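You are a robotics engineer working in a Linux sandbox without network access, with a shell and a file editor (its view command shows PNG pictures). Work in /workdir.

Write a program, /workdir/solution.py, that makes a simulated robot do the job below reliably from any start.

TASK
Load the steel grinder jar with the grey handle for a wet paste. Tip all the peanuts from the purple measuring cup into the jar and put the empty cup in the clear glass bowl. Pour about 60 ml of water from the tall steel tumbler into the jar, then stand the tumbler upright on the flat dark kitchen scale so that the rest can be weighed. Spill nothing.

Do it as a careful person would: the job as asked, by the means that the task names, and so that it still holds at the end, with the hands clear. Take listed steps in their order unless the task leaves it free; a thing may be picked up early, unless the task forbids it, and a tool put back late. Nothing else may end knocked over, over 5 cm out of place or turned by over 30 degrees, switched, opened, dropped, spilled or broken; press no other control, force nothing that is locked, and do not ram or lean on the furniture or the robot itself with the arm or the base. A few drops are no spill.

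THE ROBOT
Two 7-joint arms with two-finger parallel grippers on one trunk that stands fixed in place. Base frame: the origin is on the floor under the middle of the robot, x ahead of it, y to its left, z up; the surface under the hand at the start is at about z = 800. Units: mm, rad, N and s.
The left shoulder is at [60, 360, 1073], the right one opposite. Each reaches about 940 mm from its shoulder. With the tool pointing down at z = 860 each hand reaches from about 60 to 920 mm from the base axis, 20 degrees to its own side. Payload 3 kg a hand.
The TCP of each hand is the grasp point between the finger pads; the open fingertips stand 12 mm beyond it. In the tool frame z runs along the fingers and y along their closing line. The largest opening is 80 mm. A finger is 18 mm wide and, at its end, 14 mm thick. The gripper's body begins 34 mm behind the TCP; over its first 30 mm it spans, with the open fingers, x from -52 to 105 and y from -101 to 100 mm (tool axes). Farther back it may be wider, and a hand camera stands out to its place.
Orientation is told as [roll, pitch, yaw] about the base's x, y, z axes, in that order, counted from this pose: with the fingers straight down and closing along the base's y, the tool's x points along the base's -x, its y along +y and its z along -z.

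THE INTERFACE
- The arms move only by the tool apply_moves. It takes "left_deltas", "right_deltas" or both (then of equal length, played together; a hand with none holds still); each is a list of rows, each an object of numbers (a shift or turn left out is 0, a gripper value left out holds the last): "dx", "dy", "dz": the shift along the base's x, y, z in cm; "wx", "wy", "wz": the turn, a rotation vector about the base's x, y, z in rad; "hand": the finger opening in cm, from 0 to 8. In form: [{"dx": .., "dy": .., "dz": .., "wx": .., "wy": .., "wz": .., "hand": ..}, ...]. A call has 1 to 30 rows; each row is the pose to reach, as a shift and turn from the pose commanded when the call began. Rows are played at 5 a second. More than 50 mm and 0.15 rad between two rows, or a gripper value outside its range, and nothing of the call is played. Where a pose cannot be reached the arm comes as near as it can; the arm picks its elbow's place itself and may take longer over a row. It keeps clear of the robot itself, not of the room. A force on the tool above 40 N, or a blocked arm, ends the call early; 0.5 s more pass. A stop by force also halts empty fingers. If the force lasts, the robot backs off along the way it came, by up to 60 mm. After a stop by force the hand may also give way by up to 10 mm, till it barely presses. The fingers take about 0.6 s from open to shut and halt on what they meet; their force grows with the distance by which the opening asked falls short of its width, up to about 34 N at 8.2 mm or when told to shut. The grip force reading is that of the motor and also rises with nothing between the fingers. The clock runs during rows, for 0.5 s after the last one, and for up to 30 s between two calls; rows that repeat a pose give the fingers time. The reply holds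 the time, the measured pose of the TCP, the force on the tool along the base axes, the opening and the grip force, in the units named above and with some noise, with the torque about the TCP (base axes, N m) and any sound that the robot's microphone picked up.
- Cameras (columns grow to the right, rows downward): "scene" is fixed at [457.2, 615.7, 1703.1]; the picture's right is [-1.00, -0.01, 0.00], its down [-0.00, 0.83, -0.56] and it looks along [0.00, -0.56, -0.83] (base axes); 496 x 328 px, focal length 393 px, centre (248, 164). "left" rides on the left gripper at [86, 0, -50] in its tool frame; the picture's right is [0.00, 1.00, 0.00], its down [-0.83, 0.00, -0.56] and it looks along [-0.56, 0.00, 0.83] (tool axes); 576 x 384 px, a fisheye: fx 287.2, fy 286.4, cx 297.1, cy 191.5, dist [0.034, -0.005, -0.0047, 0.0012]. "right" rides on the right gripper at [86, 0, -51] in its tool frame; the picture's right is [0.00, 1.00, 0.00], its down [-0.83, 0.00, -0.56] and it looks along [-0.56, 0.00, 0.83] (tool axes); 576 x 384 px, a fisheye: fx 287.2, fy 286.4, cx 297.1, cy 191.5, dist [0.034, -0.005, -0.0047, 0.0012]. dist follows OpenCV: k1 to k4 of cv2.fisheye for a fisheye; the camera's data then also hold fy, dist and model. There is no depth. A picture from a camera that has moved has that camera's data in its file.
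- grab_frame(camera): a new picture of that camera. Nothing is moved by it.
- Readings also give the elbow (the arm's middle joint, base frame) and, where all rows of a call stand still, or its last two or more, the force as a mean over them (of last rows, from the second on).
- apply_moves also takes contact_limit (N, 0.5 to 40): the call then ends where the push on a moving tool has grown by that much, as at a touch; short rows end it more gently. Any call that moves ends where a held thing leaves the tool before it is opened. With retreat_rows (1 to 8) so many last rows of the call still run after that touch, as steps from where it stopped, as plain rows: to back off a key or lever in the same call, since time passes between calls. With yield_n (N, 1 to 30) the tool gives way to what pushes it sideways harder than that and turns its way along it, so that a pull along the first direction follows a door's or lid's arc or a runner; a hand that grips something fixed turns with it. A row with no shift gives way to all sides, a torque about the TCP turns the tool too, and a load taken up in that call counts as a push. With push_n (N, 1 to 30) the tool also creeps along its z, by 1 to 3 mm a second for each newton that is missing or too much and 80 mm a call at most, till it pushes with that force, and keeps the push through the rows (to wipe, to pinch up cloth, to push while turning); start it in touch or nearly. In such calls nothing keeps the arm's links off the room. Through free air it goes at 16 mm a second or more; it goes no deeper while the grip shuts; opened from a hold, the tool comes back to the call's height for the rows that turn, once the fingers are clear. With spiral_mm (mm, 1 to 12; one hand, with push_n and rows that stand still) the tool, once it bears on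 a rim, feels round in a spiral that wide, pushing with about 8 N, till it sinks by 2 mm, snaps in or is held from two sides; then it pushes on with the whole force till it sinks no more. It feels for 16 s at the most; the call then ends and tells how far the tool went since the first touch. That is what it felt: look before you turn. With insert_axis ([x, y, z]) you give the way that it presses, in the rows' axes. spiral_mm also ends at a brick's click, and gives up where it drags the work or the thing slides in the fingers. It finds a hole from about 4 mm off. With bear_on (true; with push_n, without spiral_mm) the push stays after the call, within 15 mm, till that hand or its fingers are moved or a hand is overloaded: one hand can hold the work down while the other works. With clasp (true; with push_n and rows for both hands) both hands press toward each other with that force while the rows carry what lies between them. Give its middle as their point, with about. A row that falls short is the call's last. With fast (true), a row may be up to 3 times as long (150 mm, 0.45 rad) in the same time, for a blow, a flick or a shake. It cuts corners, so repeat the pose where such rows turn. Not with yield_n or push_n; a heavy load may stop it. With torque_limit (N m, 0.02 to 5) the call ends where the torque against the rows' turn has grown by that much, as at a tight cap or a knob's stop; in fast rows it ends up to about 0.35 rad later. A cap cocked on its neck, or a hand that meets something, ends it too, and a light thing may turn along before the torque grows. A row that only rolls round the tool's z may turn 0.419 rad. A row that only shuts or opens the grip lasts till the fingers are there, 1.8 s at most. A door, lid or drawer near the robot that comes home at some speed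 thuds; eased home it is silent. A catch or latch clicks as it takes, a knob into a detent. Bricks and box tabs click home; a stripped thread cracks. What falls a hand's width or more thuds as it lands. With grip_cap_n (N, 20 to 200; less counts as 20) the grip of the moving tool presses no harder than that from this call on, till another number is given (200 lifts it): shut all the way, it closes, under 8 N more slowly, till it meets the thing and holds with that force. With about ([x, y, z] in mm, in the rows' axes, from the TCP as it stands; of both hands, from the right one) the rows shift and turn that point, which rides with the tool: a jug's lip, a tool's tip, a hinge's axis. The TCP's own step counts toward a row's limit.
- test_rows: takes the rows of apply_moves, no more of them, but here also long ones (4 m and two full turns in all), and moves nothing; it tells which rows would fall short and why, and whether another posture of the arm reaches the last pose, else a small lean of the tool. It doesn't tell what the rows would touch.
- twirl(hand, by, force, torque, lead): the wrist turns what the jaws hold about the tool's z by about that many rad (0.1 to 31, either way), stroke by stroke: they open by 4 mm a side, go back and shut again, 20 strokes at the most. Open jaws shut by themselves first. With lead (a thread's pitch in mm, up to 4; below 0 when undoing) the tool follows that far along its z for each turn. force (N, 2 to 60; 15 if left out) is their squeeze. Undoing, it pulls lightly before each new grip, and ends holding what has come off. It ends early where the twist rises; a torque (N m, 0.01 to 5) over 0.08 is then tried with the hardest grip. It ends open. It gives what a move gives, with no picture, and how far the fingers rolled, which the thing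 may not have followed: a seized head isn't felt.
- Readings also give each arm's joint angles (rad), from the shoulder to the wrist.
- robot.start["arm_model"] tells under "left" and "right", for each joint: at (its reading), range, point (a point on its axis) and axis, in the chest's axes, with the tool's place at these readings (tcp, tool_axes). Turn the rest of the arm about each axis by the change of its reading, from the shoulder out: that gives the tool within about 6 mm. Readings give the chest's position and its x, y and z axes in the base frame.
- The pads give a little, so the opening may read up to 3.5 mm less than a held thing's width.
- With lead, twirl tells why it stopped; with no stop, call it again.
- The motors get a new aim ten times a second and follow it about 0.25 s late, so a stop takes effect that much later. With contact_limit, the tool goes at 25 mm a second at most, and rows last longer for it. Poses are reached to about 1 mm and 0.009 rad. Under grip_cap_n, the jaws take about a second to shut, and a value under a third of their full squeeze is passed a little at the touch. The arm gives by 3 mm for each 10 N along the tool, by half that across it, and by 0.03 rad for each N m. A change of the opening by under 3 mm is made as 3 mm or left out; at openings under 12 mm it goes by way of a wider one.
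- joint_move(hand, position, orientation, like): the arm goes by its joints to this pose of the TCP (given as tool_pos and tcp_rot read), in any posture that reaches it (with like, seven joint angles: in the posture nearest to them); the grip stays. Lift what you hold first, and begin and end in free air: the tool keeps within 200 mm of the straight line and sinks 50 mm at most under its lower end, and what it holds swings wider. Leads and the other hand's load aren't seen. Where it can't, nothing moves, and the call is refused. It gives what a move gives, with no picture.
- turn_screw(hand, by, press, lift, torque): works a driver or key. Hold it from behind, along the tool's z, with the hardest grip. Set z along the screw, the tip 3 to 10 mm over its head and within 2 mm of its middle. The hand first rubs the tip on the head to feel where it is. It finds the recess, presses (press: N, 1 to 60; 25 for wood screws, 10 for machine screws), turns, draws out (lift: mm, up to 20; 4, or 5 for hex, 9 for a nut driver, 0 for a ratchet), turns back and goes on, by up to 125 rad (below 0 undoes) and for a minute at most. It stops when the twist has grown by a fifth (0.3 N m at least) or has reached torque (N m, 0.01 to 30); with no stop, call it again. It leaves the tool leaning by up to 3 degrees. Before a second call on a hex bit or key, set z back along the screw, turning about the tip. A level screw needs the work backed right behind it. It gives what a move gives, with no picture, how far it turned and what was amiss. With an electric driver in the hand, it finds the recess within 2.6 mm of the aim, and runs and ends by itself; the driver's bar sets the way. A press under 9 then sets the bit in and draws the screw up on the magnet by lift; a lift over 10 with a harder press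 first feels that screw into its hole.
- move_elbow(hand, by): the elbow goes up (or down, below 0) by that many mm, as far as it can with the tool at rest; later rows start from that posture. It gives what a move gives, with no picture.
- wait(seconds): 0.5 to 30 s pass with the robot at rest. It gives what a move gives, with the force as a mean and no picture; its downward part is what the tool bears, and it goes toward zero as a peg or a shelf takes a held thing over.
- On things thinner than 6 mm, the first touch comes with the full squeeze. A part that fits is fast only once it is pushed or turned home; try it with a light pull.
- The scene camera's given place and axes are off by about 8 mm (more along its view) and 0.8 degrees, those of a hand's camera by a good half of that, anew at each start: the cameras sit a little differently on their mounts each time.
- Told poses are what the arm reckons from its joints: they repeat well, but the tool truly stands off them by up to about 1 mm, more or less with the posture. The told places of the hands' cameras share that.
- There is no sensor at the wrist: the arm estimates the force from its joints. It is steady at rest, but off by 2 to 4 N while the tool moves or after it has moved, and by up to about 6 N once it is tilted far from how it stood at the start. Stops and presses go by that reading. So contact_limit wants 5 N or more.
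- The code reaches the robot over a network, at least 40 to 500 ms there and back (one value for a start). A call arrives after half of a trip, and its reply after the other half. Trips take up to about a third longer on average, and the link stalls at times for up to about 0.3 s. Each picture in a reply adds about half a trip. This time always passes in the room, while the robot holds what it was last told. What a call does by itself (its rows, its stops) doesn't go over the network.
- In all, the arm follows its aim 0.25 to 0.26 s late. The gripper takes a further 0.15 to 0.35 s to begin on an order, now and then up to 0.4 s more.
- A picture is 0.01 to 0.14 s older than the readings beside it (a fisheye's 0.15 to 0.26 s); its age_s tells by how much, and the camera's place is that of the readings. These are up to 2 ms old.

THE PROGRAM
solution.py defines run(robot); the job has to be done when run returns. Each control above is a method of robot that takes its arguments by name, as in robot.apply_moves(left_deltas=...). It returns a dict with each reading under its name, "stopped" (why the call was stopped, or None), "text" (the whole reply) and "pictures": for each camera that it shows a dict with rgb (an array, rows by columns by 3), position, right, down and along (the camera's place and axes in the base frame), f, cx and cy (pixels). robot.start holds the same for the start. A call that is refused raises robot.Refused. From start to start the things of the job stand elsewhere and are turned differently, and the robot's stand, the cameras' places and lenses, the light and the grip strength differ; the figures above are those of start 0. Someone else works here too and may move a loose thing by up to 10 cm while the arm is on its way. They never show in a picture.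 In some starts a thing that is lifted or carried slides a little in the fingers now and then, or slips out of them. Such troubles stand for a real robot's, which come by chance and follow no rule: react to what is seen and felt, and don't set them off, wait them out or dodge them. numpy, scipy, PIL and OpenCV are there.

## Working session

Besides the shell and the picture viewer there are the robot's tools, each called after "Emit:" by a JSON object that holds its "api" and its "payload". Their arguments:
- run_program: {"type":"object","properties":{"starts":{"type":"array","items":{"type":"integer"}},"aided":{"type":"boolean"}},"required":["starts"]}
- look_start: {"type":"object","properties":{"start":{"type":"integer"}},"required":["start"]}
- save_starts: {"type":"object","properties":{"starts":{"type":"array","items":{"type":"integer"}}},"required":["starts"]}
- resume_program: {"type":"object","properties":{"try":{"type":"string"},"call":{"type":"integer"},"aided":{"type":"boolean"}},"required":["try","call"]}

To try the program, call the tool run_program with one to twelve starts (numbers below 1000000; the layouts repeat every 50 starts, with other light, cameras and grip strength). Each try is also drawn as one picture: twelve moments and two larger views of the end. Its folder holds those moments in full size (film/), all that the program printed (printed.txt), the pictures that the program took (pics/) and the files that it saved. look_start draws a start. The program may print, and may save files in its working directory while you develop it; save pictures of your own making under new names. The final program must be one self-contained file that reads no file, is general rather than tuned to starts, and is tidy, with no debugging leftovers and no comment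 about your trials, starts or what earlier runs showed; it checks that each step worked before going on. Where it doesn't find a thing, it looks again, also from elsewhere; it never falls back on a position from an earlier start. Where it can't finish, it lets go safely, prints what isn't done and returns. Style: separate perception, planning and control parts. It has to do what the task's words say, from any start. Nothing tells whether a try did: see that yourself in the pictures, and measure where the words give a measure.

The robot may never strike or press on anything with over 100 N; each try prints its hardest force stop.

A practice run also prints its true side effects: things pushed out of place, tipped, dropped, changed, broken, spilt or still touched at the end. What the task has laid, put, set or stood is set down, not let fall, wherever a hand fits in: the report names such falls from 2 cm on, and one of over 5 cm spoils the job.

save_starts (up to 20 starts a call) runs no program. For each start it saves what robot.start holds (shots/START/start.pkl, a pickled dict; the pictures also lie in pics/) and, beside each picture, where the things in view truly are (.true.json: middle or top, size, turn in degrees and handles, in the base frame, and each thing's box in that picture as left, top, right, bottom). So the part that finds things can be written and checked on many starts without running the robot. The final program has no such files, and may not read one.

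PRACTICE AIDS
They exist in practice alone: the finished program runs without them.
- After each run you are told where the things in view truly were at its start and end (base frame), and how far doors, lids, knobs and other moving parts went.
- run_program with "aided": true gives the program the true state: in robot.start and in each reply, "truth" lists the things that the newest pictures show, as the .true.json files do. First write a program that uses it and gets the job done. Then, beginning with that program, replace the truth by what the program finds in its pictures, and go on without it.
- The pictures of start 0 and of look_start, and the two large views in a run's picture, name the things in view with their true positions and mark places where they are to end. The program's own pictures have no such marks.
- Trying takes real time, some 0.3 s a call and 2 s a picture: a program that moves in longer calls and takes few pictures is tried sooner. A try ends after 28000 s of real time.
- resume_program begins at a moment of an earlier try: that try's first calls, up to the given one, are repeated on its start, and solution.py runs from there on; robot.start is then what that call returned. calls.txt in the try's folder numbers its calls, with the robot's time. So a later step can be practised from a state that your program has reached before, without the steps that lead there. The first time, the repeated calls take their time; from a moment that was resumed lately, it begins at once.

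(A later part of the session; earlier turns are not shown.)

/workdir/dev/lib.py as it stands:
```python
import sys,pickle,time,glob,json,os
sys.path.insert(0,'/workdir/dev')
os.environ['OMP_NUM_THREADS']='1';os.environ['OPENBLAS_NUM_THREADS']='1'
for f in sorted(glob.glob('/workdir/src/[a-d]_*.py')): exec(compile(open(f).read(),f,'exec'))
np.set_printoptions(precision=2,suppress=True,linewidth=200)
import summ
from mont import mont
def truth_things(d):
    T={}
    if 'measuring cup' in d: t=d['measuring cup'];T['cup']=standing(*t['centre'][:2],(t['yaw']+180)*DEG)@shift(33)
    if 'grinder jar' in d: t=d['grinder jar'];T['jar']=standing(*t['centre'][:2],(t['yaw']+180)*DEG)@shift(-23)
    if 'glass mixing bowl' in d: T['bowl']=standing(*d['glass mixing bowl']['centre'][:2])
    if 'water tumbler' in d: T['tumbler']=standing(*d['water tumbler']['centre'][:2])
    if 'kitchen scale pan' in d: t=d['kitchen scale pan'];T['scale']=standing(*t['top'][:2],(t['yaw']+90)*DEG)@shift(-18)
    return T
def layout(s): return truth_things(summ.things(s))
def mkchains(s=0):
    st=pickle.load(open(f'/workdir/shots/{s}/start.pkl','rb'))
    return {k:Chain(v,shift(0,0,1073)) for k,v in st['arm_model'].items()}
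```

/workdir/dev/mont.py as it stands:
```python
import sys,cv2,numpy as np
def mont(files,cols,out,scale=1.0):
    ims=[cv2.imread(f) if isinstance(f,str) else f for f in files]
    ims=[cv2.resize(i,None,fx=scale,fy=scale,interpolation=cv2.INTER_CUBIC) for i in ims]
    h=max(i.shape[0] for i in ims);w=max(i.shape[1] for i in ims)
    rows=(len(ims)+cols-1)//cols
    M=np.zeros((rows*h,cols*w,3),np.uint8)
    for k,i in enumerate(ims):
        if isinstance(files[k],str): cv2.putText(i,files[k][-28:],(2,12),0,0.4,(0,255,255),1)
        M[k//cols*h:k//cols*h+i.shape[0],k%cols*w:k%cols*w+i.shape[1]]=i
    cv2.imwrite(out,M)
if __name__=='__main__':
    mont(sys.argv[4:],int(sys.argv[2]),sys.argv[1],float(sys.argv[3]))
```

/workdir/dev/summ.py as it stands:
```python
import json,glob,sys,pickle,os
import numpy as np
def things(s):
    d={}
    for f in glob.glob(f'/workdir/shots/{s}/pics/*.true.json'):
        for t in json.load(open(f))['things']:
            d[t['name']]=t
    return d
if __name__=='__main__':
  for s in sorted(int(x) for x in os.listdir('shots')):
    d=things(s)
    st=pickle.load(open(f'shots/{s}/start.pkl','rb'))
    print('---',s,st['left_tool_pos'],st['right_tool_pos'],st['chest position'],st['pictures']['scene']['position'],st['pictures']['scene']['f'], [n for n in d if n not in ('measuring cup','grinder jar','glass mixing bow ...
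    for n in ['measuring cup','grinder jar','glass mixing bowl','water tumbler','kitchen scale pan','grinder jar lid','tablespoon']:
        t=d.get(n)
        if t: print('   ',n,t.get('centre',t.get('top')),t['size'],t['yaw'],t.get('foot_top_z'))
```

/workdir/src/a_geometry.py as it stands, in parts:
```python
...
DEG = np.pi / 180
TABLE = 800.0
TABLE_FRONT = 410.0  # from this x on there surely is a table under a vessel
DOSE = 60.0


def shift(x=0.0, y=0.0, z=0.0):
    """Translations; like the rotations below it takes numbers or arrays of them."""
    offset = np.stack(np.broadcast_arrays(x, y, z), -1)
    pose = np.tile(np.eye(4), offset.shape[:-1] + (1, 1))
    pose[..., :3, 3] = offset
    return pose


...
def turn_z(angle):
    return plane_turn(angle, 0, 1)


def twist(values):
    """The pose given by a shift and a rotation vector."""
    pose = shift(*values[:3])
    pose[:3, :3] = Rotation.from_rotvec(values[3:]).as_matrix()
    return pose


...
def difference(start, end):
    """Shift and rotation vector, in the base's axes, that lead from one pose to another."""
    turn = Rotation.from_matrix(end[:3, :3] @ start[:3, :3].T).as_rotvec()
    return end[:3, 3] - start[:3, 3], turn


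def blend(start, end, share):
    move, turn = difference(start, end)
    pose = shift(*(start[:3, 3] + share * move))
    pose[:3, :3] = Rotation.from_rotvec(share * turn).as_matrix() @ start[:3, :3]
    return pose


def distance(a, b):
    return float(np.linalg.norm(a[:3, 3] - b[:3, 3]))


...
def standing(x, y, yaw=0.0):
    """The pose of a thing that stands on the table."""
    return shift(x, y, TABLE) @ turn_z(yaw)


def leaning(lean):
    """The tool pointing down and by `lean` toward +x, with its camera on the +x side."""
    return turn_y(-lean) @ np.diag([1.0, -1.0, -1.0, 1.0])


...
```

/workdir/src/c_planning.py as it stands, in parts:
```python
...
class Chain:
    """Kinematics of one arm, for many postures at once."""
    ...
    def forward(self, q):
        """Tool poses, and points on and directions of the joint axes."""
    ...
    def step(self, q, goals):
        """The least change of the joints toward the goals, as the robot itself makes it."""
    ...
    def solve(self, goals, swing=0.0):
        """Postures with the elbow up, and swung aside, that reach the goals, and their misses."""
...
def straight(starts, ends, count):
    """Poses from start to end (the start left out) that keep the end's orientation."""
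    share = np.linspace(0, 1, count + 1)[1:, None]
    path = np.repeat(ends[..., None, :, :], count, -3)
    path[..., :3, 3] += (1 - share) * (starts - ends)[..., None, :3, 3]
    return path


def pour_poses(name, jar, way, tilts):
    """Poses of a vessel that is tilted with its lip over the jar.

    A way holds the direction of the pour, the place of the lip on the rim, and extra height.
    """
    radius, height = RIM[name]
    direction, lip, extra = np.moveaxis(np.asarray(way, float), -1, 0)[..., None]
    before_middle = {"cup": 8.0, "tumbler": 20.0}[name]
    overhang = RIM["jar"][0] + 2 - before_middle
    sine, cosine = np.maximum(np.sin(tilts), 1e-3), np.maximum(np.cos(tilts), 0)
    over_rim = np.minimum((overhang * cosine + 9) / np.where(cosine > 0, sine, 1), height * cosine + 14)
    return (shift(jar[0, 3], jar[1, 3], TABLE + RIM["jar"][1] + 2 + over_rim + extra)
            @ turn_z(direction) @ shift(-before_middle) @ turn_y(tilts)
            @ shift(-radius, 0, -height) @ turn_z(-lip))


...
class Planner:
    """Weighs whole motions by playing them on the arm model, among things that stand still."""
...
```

View /tmp/m1.png

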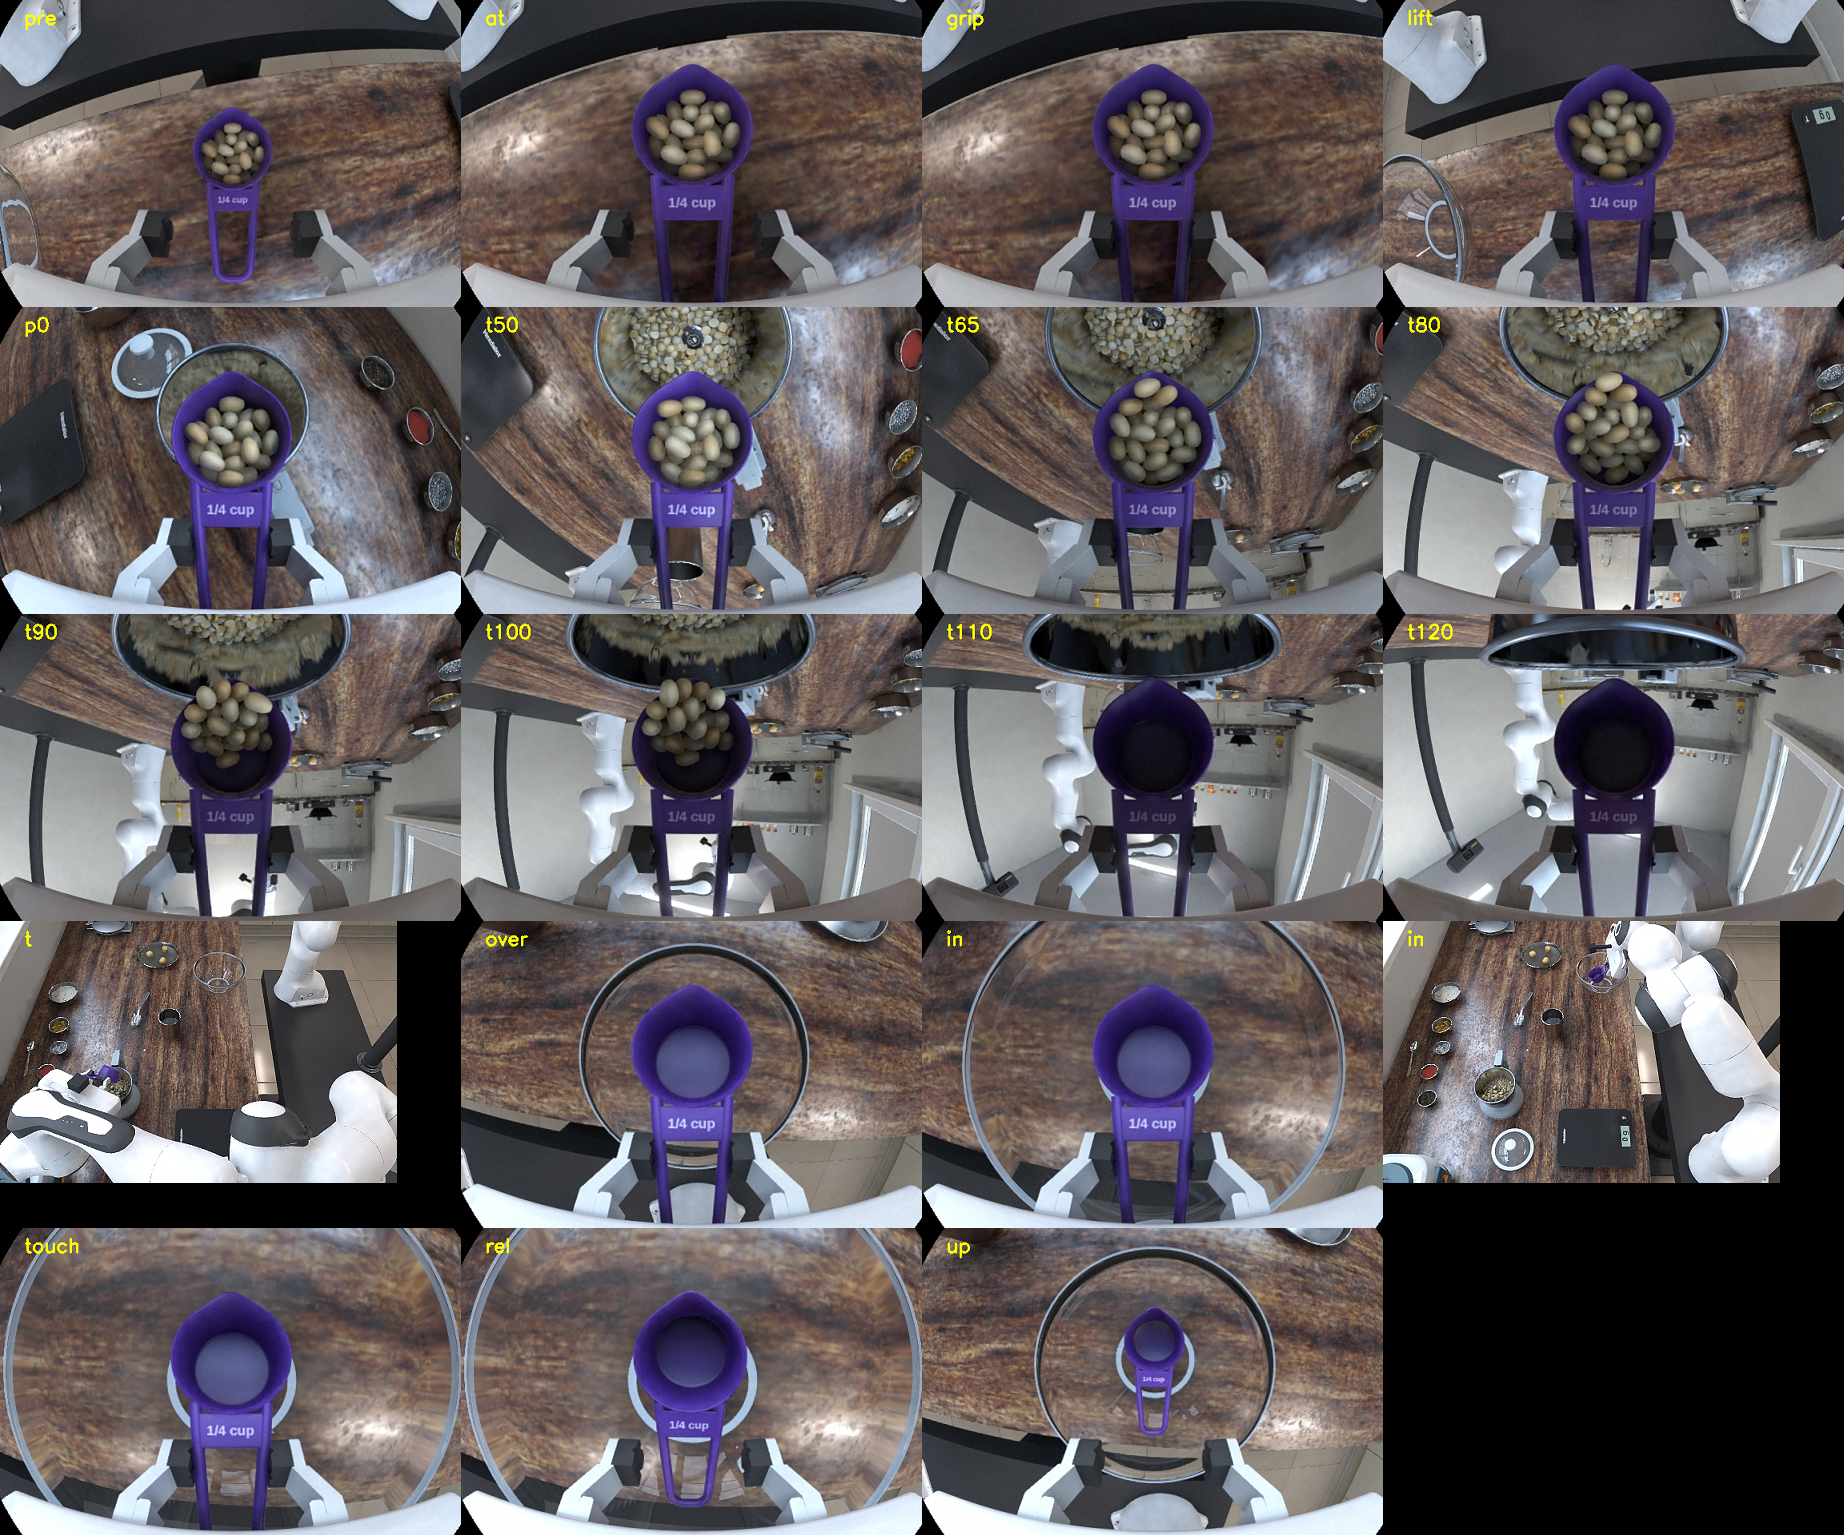

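```bash
cd /workdir && cat > src/d_control.py <<'EOF'

# ======================================================================================
# Control
# ======================================================================================

BRISK, STEADY, SLOW, CREEP = (42, 0.13), (24, 0.09), (10, 0.06), (2.5, 0.02)  # mm and rad a row
JUMP_HEIGHT = TABLE + 310.0  # the least height of the tool for moves by the joints


class Setback(Exception):
    """A step did not go as planned; the job goes on from what is then seen and felt."""


class Arm:
    """One arm with its gripper, its camera and its latest readings."""

    def __init__(self, robot, side, chain):
        self.robot, self.side, self.chain = robot, side, chain
        self.mount = np.zeros(6)
        self.read(robot.start)
        self.aim = self.pose

    def read(self, reply):
        turn = Rotation.from_euler("xyz", reply[f"{self.side}_tcp_rot"]).as_rotvec()
        self.pose = twist(np.r_[reply[f"{self.side}_tool_pos"], turn]) @ TOOL_DOWN
        self.joints = np.array(reply[f"{self.side}_joint angles"])
        self.width = reply[f"{self.side}_width"]

    def play(self, poses, opening=None, **limits):
        """Play one call; tells whether it ran to its end."""
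        rows = []
        for pose in poses:
            move, turn = difference(self.aim, pose)
            rows.append(dict(zip(("dx", "dy", "dz", "wx", "wy", "wz"), np.r_[move / 10, turn].tolist())))
            if opening is not None:
                rows[-1]["hand"] = float(opening) / 10
        reply = self.robot.apply_moves(**{f"{self.side}_deltas": rows}, **limits)
        self.read(reply)
        move, turn = difference(self.pose, poses[-1])
        arrived = np.linalg.norm(move) < 6 and np.linalg.norm(turn) < 0.05
        self.aim = poses[-1] if arrived and not reply["stopped"] else self.pose
        if not arrived and not reply["stopped"]:
            raise Setback(f"the {self.side} arm fell short of its aim")
        return not reply["stopped"]

    def move(self, poses, pace, opening=None):
        for rows in timed_rows([self.aim, *poses], *pace):
            if not self.play(rows, opening):
                raise Setback(f"the {self.side} arm was stopped")

    def feel(self, pose, pace, limit):
        """Move toward a pose until something is touched; tells whether that happened."""
        return not all(self.play(rows, contact_limit=limit) for rows in timed_rows([self.aim, pose], *pace))

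    def set_opening(self, opening):
        self.play([self.aim] * 2, opening)

    def rise(self, height, pace):
        if self.aim[2, 3] < height - 1:
            self.move([shift(z=height - self.aim[2, 3]) @ self.aim], pace)

    def take_posture(self, posture, opening=80.0):
        """Bring the empty hand to a posture, by way of a height at which it can swing freely."""
        goal = self.chain.forward(posture[None])[0][0]
        high = shift(z=max(0, JUMP_HEIGHT - goal[2, 3])) @ goal
        for pose in straight(goal, high, 12):
            posture = self.chain.step(posture[None], pose[None])[0][0]
        if np.abs(posture - self.joints).max() > 0.02:
            self.rise(JUMP_HEIGHT, BRISK)
            orientation = Rotation.from_matrix((high @ TOOL_DOWN)[:3, :3]).as_euler("xyz")
            self.read(self.robot.joint_move(hand=self.side, position=high[:3, 3].tolist(),
                                            orientation=orientation.tolist(), like=posture.tolist()))
            self.aim = self.pose
            if distance(self.pose, high) > 10:
                raise Setback(f"the {self.side} arm did not reach its posture")
        if distance(self.aim, goal) > 5 or abs(self.width - opening) > 4:
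            self.move([goal], BRISK, opening)

    def look(self):
        self.read(self.robot.wait(seconds=0.7))
        picture = self.robot.grab_frame(camera=self.side)["pictures"][self.side]
        return View(picture, self.pose, self.width, self.mount)
EOF
python3 - <<'EOF'
s=open('/workdir/src/c_planning.py').read()
s=s.replace('''def pour_poses(''','''def timed_rows(poses, step, turn):
    """The rows of as many calls as a path needs; each call starts and ends gently."""
    spans = [max(np.linalg.norm(move) / step, np.linalg.norm(angle) / turn, 1e-6)
             for move, angle in map(difference, poses, poses[1:])]
    marks = np.r_[0, np.cumsum(spans)]
    calls = int(np.ceil(marks[-1] / 27))
    count = int(np.ceil(marks[-1] / calls)) + 2
    speed = np.minimum(np.minimum(np.arange(1, count + 1), np.arange(count, 0, -1)), 3)
    for call in range(calls):
        places = np.interp((call + np.cumsum(speed) / speed.sum()) * marks[-1] / calls, marks, range(len(poses)))
        firsts = np.minimum(places.astype(int), len(spans) - 1)
        yield [blend(poses[k], poses[k + 1], place - k) for k, place in zip(firsts, places)]


def survey_poses(side, round_number):
    """Tool poses that show one half of the table from different sides and heights."""
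    ahead, aside = ((0, 0), (110, -90), (-40, 110))[round_number]
    return [shift(x + ahead, side * (y + aside), TABLE + z) @ turn_z(side * yaw * DEG) @ leaning(lean * DEG)
            for x, y, z, yaw, lean in [(540, 220, 350, 180, 22), (560, 110, 250, 120, 34), (490, 140, 160, 55, 34)]]


def pour_poses(''')
open('/workdir/src/c_planning.py','w').write(s)
g=open('/workdir/src/a_geometry.py').read()
g=g.replace('DOSE = 60.0\n','DOSE = 60.0\nTOOL_DOWN = np.diag([-1.0, 1.0, -1.0, 1.0])\n')
open('/workdir/src/a_geometry.py','w').write(g)
EOF
cat > dev/x_collect.py <<'EOF'

import pickle
REC=[]
def View(*a): return a
def run(robot):
    chest=shift(*robot.start['chest position'])
    chains={k:Chain(v,chest) for k,v in robot.start['arm_model'].items()}
    arms={k:Arm(robot,k,c) for k,c in chains.items()}
    TR={}
    def snap(a,tag):
        a.read(robot.wait(seconds=0.7));r=robot.grab_frame(camera=a.side)
        TR.update({t['name']:t for t in r['truth']})
        REC.append(dict(tag=tag,side=a.side,picture=r['pictures'][a.side],tool=a.pose,width=a.width,truth=dict(TR)))
        pickle.dump(REC,open('rec.pkl','wb'))
    arms['left'].take_posture(chains['left'].rest)
    for side in ('right','left'):
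        a=arms[side];ps=survey_poses(a.chain.side,0)
        a.take_posture(a.chain.solve(ps[0][None])[0][0]);snap(a,'s')
        for p in ps[1:]: a.move([p],BRISK);snap(a,'s')
        if side=='right': a.take_posture(a.chain.rest)
    a=arms['left']
    for name,key in (('tumbler','water tumbler'),('cup','measuring cup')):
        c=TR[key]['centre']
        p=standing(c[0],c[1],60*DEG)@shift(-2,0,83+140)@leaning(33*DEG)
        a.move([shift(z=p[2,3]-a.aim[2,3])@a.aim,p],BRISK);snap(a,name+' hover')
        a.move([shift(z=-80)@p],BRISK);snap(a,name+' pre')
    print(a.robot.wait(seconds=.5)['time_s'])
EOF
cat src/a_geometry.py src/c_planning.py src/d_control.py dev/x_collect.py > solution.py
python3 - <<'EOF'
import sys;sys.path.insert(0,'dev')
from lib import *
C=mkchains();P=Planner(C,layout(0))
for side,c in C.items():
  for r in range(3):
    ps=survey_poses(c.side,r);q=c.solve(ps[0][None])[0]
    rows=np.array(sum(timed_rows(ps,42,.13),[]))
    print(side,q,P.play(side,q,rows[None]),len(rows))
EOF
grep -c . /tmp/rand.txt; grep -E "NO|LOOP|Err" /tmp/rand.txt
```

```text
left [[0.24 0.06 0.   1.75 0.09 1.71 0.24]] (array([[ 0.39,  0.01,  0.25,  2.4 , -0.78,  0.92, -1.  ]]), array([0.23])) 19
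left [[0.32 0.56 0.01 1.02 0.12 1.92 0.35]] (array([[ 0.41,  0.9 ,  0.05,  0.54, -0.04,  2.17,  0.06]]), array([inf])) 19
left [[ 0.06 -0.12  0.    1.96  0.02  1.69  0.06]] (array([[ 0.26, -0.25,  0.18,  2.71, -0.84,  0.76, -1.1 ]]), array([0.23])) 19
right [[0.24 0.06 0.   1.75 0.09 1.71 0.24]] (array([[ 0.39,  0.01,  0.25,  2.4 , -0.78,  0.92, -1.  ]]), array([0.23])) 19
right [[0.32 0.56 0.01 1.02 0.12 1.92 0.35]] (array([[ 0.41,  0.9 ,  0.05,  0.53, -0.04,  2.17,  0.06]]), array([inf])) 19
right [[ 0.06 -0.12  0.    1.96  0.02  1.69  0.06]] (array([[ 0.26, -0.25,  0.18,  2.71, -0.84,  0.76, -1.1 ]]), array([0.23])) 19
7
102 NOPICK NOPICK 5s
```

Emit:
{"api": "run_program", "payload": {"starts": [1,3,4,5,6,7,10,15], "aided": true}}

```text
start 1: the program ran to its end; ended at 51 s after 34 calls; force stops 0; side effects: none; picture: runs/009_start1/film.png
truly, at the start (base frame, mm): measuring cup middle [384.0, 9.0, 817.0], turned -100.0 degrees; grinder jar middle [716.0, 128.0, 856.0], turned -48.0 degrees; glass mixing bowl middle [378.0, -222.0, 844.0], turned 4.0 degrees; water tumbler middle [545.0, 99.0, 848.0], turned 101.0 degrees; kitchen scale pan top [428.0, 350.0, 818.0], turned -90.0 degrees; lid latch middle [667.0, 182.0, 904.0], slid to 0.0 (shut 0.0, open 9.0)
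truly, at the end (base frame, mm): measuring cup middle [384.0, 9.0, 817.0], turned -100.0 degrees; grinder jar middle [716.0, 128.0, 856.0], turned -48.0 degrees; glass mixing bowl middle [378.0, -222.0, 844.0], turned 4.0 degrees; water tumbler middle [545.0, 99.0, 848.0], turned 101.0 degrees; kitchen scale pan top [428.0, 350.0, 818.0], turned -90.0 degrees; kitchen scale tare button middle [324.0, 295.0, 819.0], slid to -0.0 (shut 0.0, open 2.0); coconut slice middle [674.0, -78.0, 806.0], turned -101.0 degrees; lid latch middle [667.0, 182.0, 904.0], slid to 0.0 (shut 0.0, open 9.0); coconut slice middle [679.0, -89.0, 811.0], turned -102.0 degrees; coconut slice middle [690.0, -90.0, 808.0], turned -101.0 degrees; tablespoon middle [671.0, -145.0, 809.0], turned -101.0 degrees; kitchen scale middle [410.0, 350.0, 809.0], turned -90.0 degrees; jar spindle middle [731.0, 111.0, 831.0], turned to -0.0 degrees (shut 0.0, open 360.0)
truly, parts that move: lid latch slides from 0 (shut) to 9 (open) mm: 0 at the start, 0 to 0 on the way, 0 at the end; jar spindle turns from 0 (shut) to 360 (open) degrees: -0 at the start, -0 to -0 on the way, -0 at the end; kitchen scale tare button slides from 0 (shut) to 2 (open) mm: -0 at the start, -0 to -0 on the way, -0 at the end
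51.1

start 3: the program ran to its end; ended at 45 s after 34 calls; force stops 0; side effects: none; picture: runs/009_start3/film.png
truly, at the start (base frame, mm): measuring cup middle [576.0, -60.0, 817.0], turned -22.0 degrees; grinder jar middle [789.0, 153.0, 856.0], turned -143.0 degrees; glass mixing bowl middle [430.0, -423.0, 844.0], turned 57.0 degrees; water tumbler middle [427.0, 92.0, 848.0], turned -24.0 degrees; kitchen scale pan top [478.0, 300.0, 818.0], turned -90.0 degrees; kitchen scale middle [460.0, 300.0, 809.0], turned -90.0 degrees; tablespoon middle [721.0, -195.0, 809.0], turned -101.0 degrees; kitchen scale tare button middle [374.0, 245.0, 819.0], slid to -0.0 (shut 0.0, open 2.0); coconut slice middle [729.0, -139.0, 811.0], turned -102.0 degrees; coconut slice middle [724.0, -128.0, 806.0], turned -101.0 degrees; coconut slice middle [740.0, -140.0, 808.0], turned -101.0 degrees; grinder jar lid middle [695.0, 335.0, 823.0], turned -90.0 degrees
truly, at the end (base frame, mm): measuring cup middle [576.0, -60.0, 817.0], turned -22.0 degrees; grinder jar middle [789.0, 153.0, 856.0], turned -143.0 degrees; glass mixing bowl middle [430.0, -423.0, 844.0], turned 57.0 degrees; water tumbler middle [427.0, 92.0, 848.0], turned -24.0 degrees; kitchen scale pan top [478.0, 300.0, 818.0], turned -90.0 degrees; coconut slice middle [724.0, -128.0, 806.0], turned -101.0 degrees; coconut slice middle [729.0, -139.0, 811.0], turned -102.0 degrees; coconut slice middle [740.0, -140.0, 808.0], turned -101.0 degrees; tablespoon middle [721.0, -195.0, 809.0], turned -101.0 degrees; jar spindle middle [771.0, 139.0, 831.0], turned to -0.0 degrees (shut 0.0, open 360.0); lid latch middle [848.0, 196.0, 904.0], slid to 0.0 (shut 0.0, open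 9.0); kitchen scale tare button middle [374.0, 245.0, 819.0], slid to -0.0 (shut 0.0, open 2.0); kitchen scale middle [460.0, 300.0, 809.0], turned -90.0 degrees; dough ball middle [655.0, -460.0, 816.0]; salt bowl middle [978.0, -5.0, 811.0], turned -90.0 degrees; grinder jar lid middle [695.0, 335.0, 823.0], turned -90.0 degrees
truly, parts that move: kitchen scale tare button slides from 0 (shut) to 2 (open) mm: -0 at the start, -0 to -0 on the way, -0 at the end; jar spindle turns from 0 (shut) to 360 (open) degrees: -0 at the start, -0 to -0 on the way, -0 at the end; lid latch slides from 0 (shut) to 9 (open) mm: 0 at the start, 0 to 0 on the way, 0 at the end
45.4

start 4: the program ran to its end; ended at 49 s after 34 calls; force stops 0; side effects: none; picture: runs/009_start4/film.png
truly, at the start (base frame, mm): measuring cup middle [408.0, -16.0, 817.0], turned -59.0 degrees; grinder jar middle [710.0, 126.0, 856.0], turned 137.0 degrees; glass mixing bowl middle [399.0, -455.0, 844.0], turned 118.0 degrees; water tumbler middle [580.0, -97.0, 848.0], turned -95.0 degrees; kitchen scale pan top [428.0, 300.0, 818.0], turned -90.0 degrees; tablespoon middle [671.0, -195.0, 809.0], turned -101.0 degrees; kitchen scale middle [410.0, 300.0, 809.0], turned -90.0 degrees; coconut slice middle [679.0, -139.0, 811.0], turned -102.0 degrees; coconut slice middle [690.0, -139.0, 808.0], turned -101.0 degrees; coconut slice middle [674.0, -128.0, 806.0], turned -101.0 degrees; kitchen scale tare button middle [324.0, 245.0, 819.0], slid to -0.0 (shut 0.0, open 2.0); lid latch middle [763.0, 77.0, 904.0], slid to 0.0 (shut 0.0, open 9.0); jar spindle middle [693.0, 142.0, 831.0], turned to -0.0 degrees (shut 0.0, open 360.0); grinder jar lid middle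 [645.0, 335.0, 823.0], turned -90.0 degrees
truly, at the end (base frame, mm): measuring cup middle [408.0, -16.0, 817.0], turned -59.0 degrees; grinder jar middle [710.0, 126.0, 856.0], turned 137.0 degrees; glass mixing bowl middle [399.0, -455.0, 844.0], turned 118.0 degrees; water tumbler middle [580.0, -97.0, 848.0], turned -95.0 degrees; kitchen scale pan top [428.0, 300.0, 818.0], turned -90.0 degrees; kitchen scale tare button middle [324.0, 245.0, 819.0], slid to -0.0 (shut 0.0, open 2.0); coconut slice middle [674.0, -128.0, 806.0], turned -101.0 degrees; coconut slice middle [679.0, -139.0, 811.0], turned -102.0 degrees; coconut slice middle [690.0, -139.0, 808.0], turned -101.0 degrees; kitchen scale middle [410.0, 300.0, 809.0], turned -90.0 degrees; tablespoon middle [671.0, -195.0, 809.0], turned -101.0 degrees; lid latch middle [763.0, 77.0, 904.0], slid to 0.0 (shut 0.0, open 9.0); grinder jar lid middle [645.0, 335.0, 823.0], turned -90.0 degrees
truly, parts that move: kitchen scale tare button slides from 0 (shut) to 2 (open) mm: -0 at the start, -0 to -0 on the way, -0 at the end; lid latch slides from 0 (shut) to 9 (open) mm: 0 at the start, 0 to 0 on the way, 0 at the end; jar spindle turns from 0 (shut) to 360 (open) degrees: -0 at the start, -0 to -0 on the way, -0 at the end; pulse button slides from 0 (shut) to 4 (open) mm: -0 at the start, -0 to -0 on the way, -0 at the end
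49.3

start 5: the program ran to its end; ended at 43 s after 34 calls; force stops 0; side effects: none; picture: runs/009_start5/film.png
truly, at the start (base frame, mm): measuring cup middle [513.0, -121.0, 817.0], turned -93.0 degrees; grinder jar middle [819.0, 192.0, 856.0], turned 22.0 degrees; glass mixing bowl middle [406.0, -327.0, 844.0], turned -97.0 degrees; water tumbler middle [438.0, 93.0, 848.0], turned -125.0 degrees; kitchen scale pan top [478.0, 350.0, 818.0], turned -90.0 degrees; tablespoon middle [721.0, -145.0, 809.0], turned -101.0 degrees; lid latch middle [751.0, 165.0, 904.0], slid to 0.0 (shut 0.0, open 9.0); coconut slice middle [729.0, -89.0, 811.0], turned -102.0 degrees; coconut slice middle [740.0, -90.0, 808.0], turned -101.0 degrees; coconut slice middle [724.0, -78.0, 806.0], turned -101.0 degrees
truly, at the end (base frame, mm): measuring cup middle [513.0, -121.0, 817.0], turned -93.0 degrees; grinder jar middle [819.0, 192.0, 856.0], turned 22.0 degrees; glass mixing bowl middle [406.0, -327.0, 844.0], turned -97.0 degrees; water tumbler middle [438.0, 93.0, 848.0], turned -125.0 degrees; kitchen scale pan top [478.0, 350.0, 818.0], turned -90.0 degrees; tablespoon middle [721.0, -145.0, 809.0], turned -101.0 degrees; coconut slice middle [724.0, -78.0, 806.0], turned -101.0 degrees; coconut slice middle [729.0, -89.0, 811.0], turned -102.0 degrees; coconut slice middle [740.0, -90.0, 808.0], turned -101.0 degrees; dough ball middle [655.0, -410.0, 816.0]; small steel plate middle [675.0, -450.0, 809.0], turned -90.0 degrees; dough ball middle [714.0, -452.0, 817.0]; dough ball middle [649.0, -487.0, 816.0]
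truly, parts that move: lid latch slides from 0 (shut) to 9 (open) mm: 0 at the start, 0 to 0 on the way, 0 at the end; kitchen scale tare button slides from 0 (shut) to 2 (open) mm: -0 at the start, -0 to -0 on the way, -0 at the end; jar spindle turns from 0 (shut) to 360 (open) degrees: -0 at the start, -0 to -0 on the way, -0 at the end
42.7

start 6: the program ran to its end; ended at 44 s after 34 calls; force stops 0; side effects: none; picture: runs/009_start6/film.png
truly, at the start (base frame, mm): measuring cup middle [367.0, -79.0, 817.0], turned 110.0 degrees; grinder jar middle [781.0, 13.0, 856.0], turned -24.0 degrees; glass mixing bowl middle [425.0, -305.0, 844.0], turned -151.0 degrees; water tumbler middle [597.0, 43.0, 848.0], turned 111.0 degrees; kitchen scale pan top [478.0, 300.0, 818.0], turned -90.0 degrees; lid latch middle [715.0, 44.0, 904.0], slid to 0.0 (shut 0.0, open 9.0); kitchen scale middle [460.0, 300.0, 809.0], turned -90.0 degrees; kitchen scale tare button middle [374.0, 245.0, 819.0], slid to -0.0 (shut 0.0, open 2.0); tablespoon middle [721.0, -195.0, 809.0], turned -101.0 degrees; coconut slice middle [729.0, -139.0, 811.0], turned -102.0 degrees; coconut slice middle [724.0, -128.0, 806.0], turned -101.0 degrees; coconut slice middle [740.0, -139.0, 808.0], turned -101.0 degrees
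truly, at the end (base frame, mm): measuring cup middle [367.0, -79.0, 817.0], turned 110.0 degrees; grinder jar middle [781.0, 13.0, 856.0], turned -24.0 degrees; glass mixing bowl middle [425.0, -305.0, 844.0], turned -151.0 degrees; water tumbler middle [597.0, 43.0, 848.0], turned 111.0 degrees; kitchen scale pan top [478.0, 300.0, 818.0], turned -90.0 degrees; kitchen scale tare button middle [374.0, 245.0, 819.0], slid to -0.0 (shut 0.0, open 2.0); lid latch middle [715.0, 44.0, 904.0], slid to 0.0 (shut 0.0, open 9.0); coconut slice middle [724.0, -128.0, 806.0], turned -101.0 degrees; coconut slice middle [729.0, -139.0, 811.0], turned -102.0 degrees; tablespoon middle [721.0, -195.0, 809.0], turned -101.0 degrees; coconut slice middle [740.0, -139.0, 808.0], turned -101.0 degrees; kitchen scale middle [460.0, 300.0, 809.0], turned -90.0 degrees
truly, parts that move: lid latch slides from 0 (shut) to 9 (open) mm: 0 at the start, 0 to 0 on the way, 0 at the end; kitchen scale tare button slides from 0 (shut) to 2 (open) mm: -0 at the start, -0 to -0 on the way, -0 at the end; jar spindle turns from 0 (shut) to 360 (open) degrees: -0 at the start, -0 to -0 on the way, -0 at the end
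44.1

start 7: the program ran to its end; ended at 52 s after 34 calls; force stops 0; side effects: none; picture: runs/009_start7/film.png
truly, at the start (base frame, mm): measuring cup middle [394.0, -13.0, 817.0], turned 114.0 degrees; grinder jar middle [671.0, -26.0, 856.0], turned -70.0 degrees; glass mixing bowl middle [340.0, -234.0, 844.0], turned 175.0 degrees; water tumbler middle [597.0, 164.0, 848.0], turned -166.0 degrees; kitchen scale pan top [428.0, 250.0, 818.0], turned -90.0 degrees; lid latch middle [646.0, 43.0, 904.0], slid to 0.0 (shut 0.0, open 9.0)
truly, at the end (base frame, mm): measuring cup middle [394.0, -13.0, 817.0], turned 114.0 degrees; grinder jar middle [671.0, -26.0, 856.0], turned -70.0 degrees; glass mixing bowl middle [340.0, -234.0, 844.0], turned 175.0 degrees; water tumbler middle [597.0, 164.0, 848.0], turned -166.0 degrees; kitchen scale pan top [428.0, 250.0, 818.0], turned -90.0 degrees; kitchen scale tare button middle [324.0, 195.0, 819.0], slid to -0.0 (shut 0.0, open 2.0); lid latch middle [646.0, 43.0, 904.0], slid to 0.0 (shut 0.0, open 9.0); kitchen scale middle [410.0, 250.0, 809.0], turned -90.0 degrees; coconut slice middle [674.0, -178.0, 806.0], turned -101.0 degrees; coconut slice middle [679.0, -189.0, 811.0], turned -102.0 degrees; coconut slice middle [690.0, -190.0, 808.0], turned -101.0 degrees; tablespoon middle [671.0, -245.0, 809.0], turned -101.0 degrees; grinder jar lid middle [645.0, 285.0, 823.0], turned -90.0 degrees
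truly, parts that move: lid latch slides from 0 (shut) to 9 (open) mm: 0 at the start, 0 to 0 on the way, 0 at the end; jar spindle turns from 0 (shut) to 360 (open) degrees: -0 at the start, -0 to -0 on the way, -0 at the end; kitchen scale tare button slides from 0 (shut) to 2 (open) mm: -0 at the start, -0 to -0 on the way, -0 at the end; pulse button slides from 0 (shut) to 4 (open) mm: -0 at the start, -0 to -0 on the way, -0 at the end; speed dial turns from 0 (shut) to 135 (open) degrees: 0 at the start, 0 to 0 on the way, 0 at the end; drive coupler turns from 0 (shut) to 360 (open) degrees: -0 at the start, -0 to -0 on the way, -0 at the end
52.3

start 10: the program ran to its end; ended at 47 s after 34 calls; force stops 0; side effects: none; picture: runs/009_start10/film.png
truly, at the start (base frame, mm): measuring cup middle [368.0, 62.0, 817.0], turned 73.0 degrees; grinder jar middle [627.0, 135.0, 856.0], turned 92.0 degrees; glass mixing bowl middle [391.0, -226.0, 844.0], turned 73.0 degrees; water tumbler middle [480.0, 40.0, 848.0], turned -136.0 degrees; kitchen scale pan top [378.0, 300.0, 818.0], turned -90.0 degrees; pulse button middle [740.0, 431.0, 874.0], slid to -0.0 (shut 0.0, open 4.0); grinder jar lid middle [595.0, 335.0, 823.0], turned -90.0 degrees; steel bowl middle [565.0, 500.0, 828.0], turned -90.0 degrees; drive coupler middle [840.0, 470.0, 954.0], turned to -0.0 degrees (shut 0.0, open 360.0); lid latch middle [629.0, 62.0, 904.0], slid to 0.0 (shut 0.0, open 9.0); speed dial middle [735.0, 485.0, 868.0], turned to 0.0 degrees (shut 0.0, open 135.0)
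truly, at the end (base frame, mm): measuring cup middle [368.0, 62.0, 817.0], turned 73.0 degrees; grinder jar middle [627.0, 135.0, 856.0], turned 92.0 degrees; glass mixing bowl middle [391.0, -226.0, 844.0], turned 73.0 degrees; water tumbler middle [480.0, 40.0, 848.0], turned -136.0 degrees; kitchen scale pan top [378.0, 300.0, 818.0], turned -90.0 degrees; kitchen scale tare button middle [274.0, 245.0, 819.0], slid to -0.0 (shut 0.0, open 2.0); lid latch middle [629.0, 62.0, 904.0], slid to 0.0 (shut 0.0, open 9.0); kitchen scale middle [360.0, 300.0, 809.0], turned -90.0 degrees; coconut slice middle [624.0, -128.0, 806.0], turned -101.0 degrees; coconut slice middle [629.0, -139.0, 811.0], turned -102.0 degrees; coconut slice middle [640.0, -140.0, 808.0], turned -101.0 degrees; grinder jar lid middle [595.0, 335.0, 823.0], turned -90.0 degrees; tablespoon middle [621.0, -195.0, 809.0], turned -101.0 degrees
truly, parts that move: pulse button slides from 0 (shut) to 4 (open) mm: -0 at the start, -0 to -0 on the way, -0 at the end; drive coupler turns from 0 (shut) to 360 (open) degrees: -0 at the start, -0 to -0 on the way, -0 at the end; lid latch slides from 0 (shut) to 9 (open) mm: 0 at the start, 0 to 0 on the way, 0 at the end; speed dial turns from 0 (shut) to 135 (open) degrees: 0 at the start, 0 to 0 on the way, 0 at the end; jar spindle turns from 0 (shut) to 360 (open) degrees: -0 at the start, -0 to -0 on the way, -0 at the end; kitchen scale tare button slides from 0 (shut) to 2 (open) mm: -0 at the start, -0 to -0 on the way, -0 at the end
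46.9

start 15: the program ran to its end; ended at 50 s after 34 calls; force stops 0; side effects: none; picture: runs/009_start15/film.png
truly, at the start (base frame, mm): measuring cup middle [418.0, -28.0, 817.0], turned -174.0 degrees; grinder jar middle [708.0, 110.0, 856.0], turned -40.0 degrees; glass mixing bowl middle [383.0, -494.0, 844.0], turned 8.0 degrees; water tumbler middle [661.0, -47.0, 848.0], turned 2.0 degrees; kitchen scale pan top [428.0, 300.0, 818.0], turned -90.0 degrees; tablespoon middle [671.0, -195.0, 809.0], turned -101.0 degrees; lid latch middle [653.0, 157.0, 904.0], slid to 0.0 (shut 0.0, open 9.0); coconut slice middle [679.0, -139.0, 811.0], turned -102.0 degrees; coconut slice middle [674.0, -128.0, 806.0], turned -101.0 degrees; coconut slice middle [690.0, -140.0, 808.0], turned -101.0 degrees; dough ball middle [605.0, -460.0, 816.0]
truly, at the end (base frame, mm): measuring cup middle [418.0, -28.0, 817.0], turned -174.0 degrees; grinder jar middle [708.0, 110.0, 856.0], turned -40.0 degrees; glass mixing bowl middle [383.0, -494.0, 844.0], turned 8.0 degrees; water tumbler middle [661.0, -47.0, 848.0], turned 2.0 degrees; kitchen scale pan top [428.0, 300.0, 818.0], turned -90.0 degrees; lid latch middle [653.0, 157.0, 904.0], slid to 0.0 (shut 0.0, open 9.0); coconut slice middle [674.0, -128.0, 806.0], turned -101.0 degrees; kitchen scale tare button middle [324.0, 245.0, 819.0], slid to -0.0 (shut 0.0, open 2.0); coconut slice middle [679.0, -139.0, 811.0], turned -102.0 degrees; coconut slice middle [690.0, -140.0, 808.0], turned -101.0 degrees; tablespoon middle [671.0, -195.0, 809.0], turned -101.0 degrees; jar spindle middle [726.0, 95.0, 831.0], turned to -0.0 degrees (shut 0.0, open 360.0); kitchen scale middle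 [410.0, 300.0, 809.0], turned -90.0 degrees; grinder jar lid middle [645.0, 335.0, 823.0], turned -90.0 degrees
truly, parts that move: lid latch slides from 0 (shut) to 9 (open) mm: 0 at the start, 0 to 0 on the way, 0 at the end; jar spindle turns from 0 (shut) to 360 (open) degrees: -0 at the start, -0 to -0 on the way, -0 at the end; kitchen scale tare button slides from 0 (shut) to 2 (open) mm: -0 at the start, -0 to -0 on the way, -0 at the end; pulse button slides from 0 (shut) to 4 (open) mm: -0 at the start, -0 to -0 on the way, -0 at the end
49.5
```

```bash
grep -c . /tmp/rand.txt; grep -E "NO|LOOP|Err" /tmp/rand.txt
```

```text
42
102 NOPICK NOPICK 5s
126 | left L76 lean35 yaw-0 c7.4 pour[75. 40.  0.]1.5 table2.4 | right L58 lean35 yaw-0 c1.2 goal0.7 NOPICK 9s
140 NOPICK | left L2 lean33 yaw-0 c1.9 pour[60.  0.  8.]1.6 goal0.2 6s
```

```bash
cd /workdir && cat > dev/recm.py <<'EOF'
import sys;sys.path.insert(0,'/workdir/dev')
import pickle,cv2,numpy as np
from mont import mont
I=[]
for a in sys.argv[3:]:
    d,_,sel=a.partition(':');R=pickle.load(open('/workdir/runs/'+d+'/rec.pkl','rb'))
    for i in (eval('np.r_[%s]'%sel.replace('~',':')) if sel else range(len(R))):
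        r=R[i];im=np.ascontiguousarray(r['picture']['rgb'][...,::-1]);cv2.putText(im,'%d %s'%(i,r['tag']),(60,25),0,.7,(0,255,255),2);I.append(im)
mont(I,int(sys.argv[1]),'/tmp/m1.png',float(sys.argv[2]))
EOF
python3 dev/recm.py 4 0.75 009_start6 009_start15:0~6
```

```text
(no output)
```

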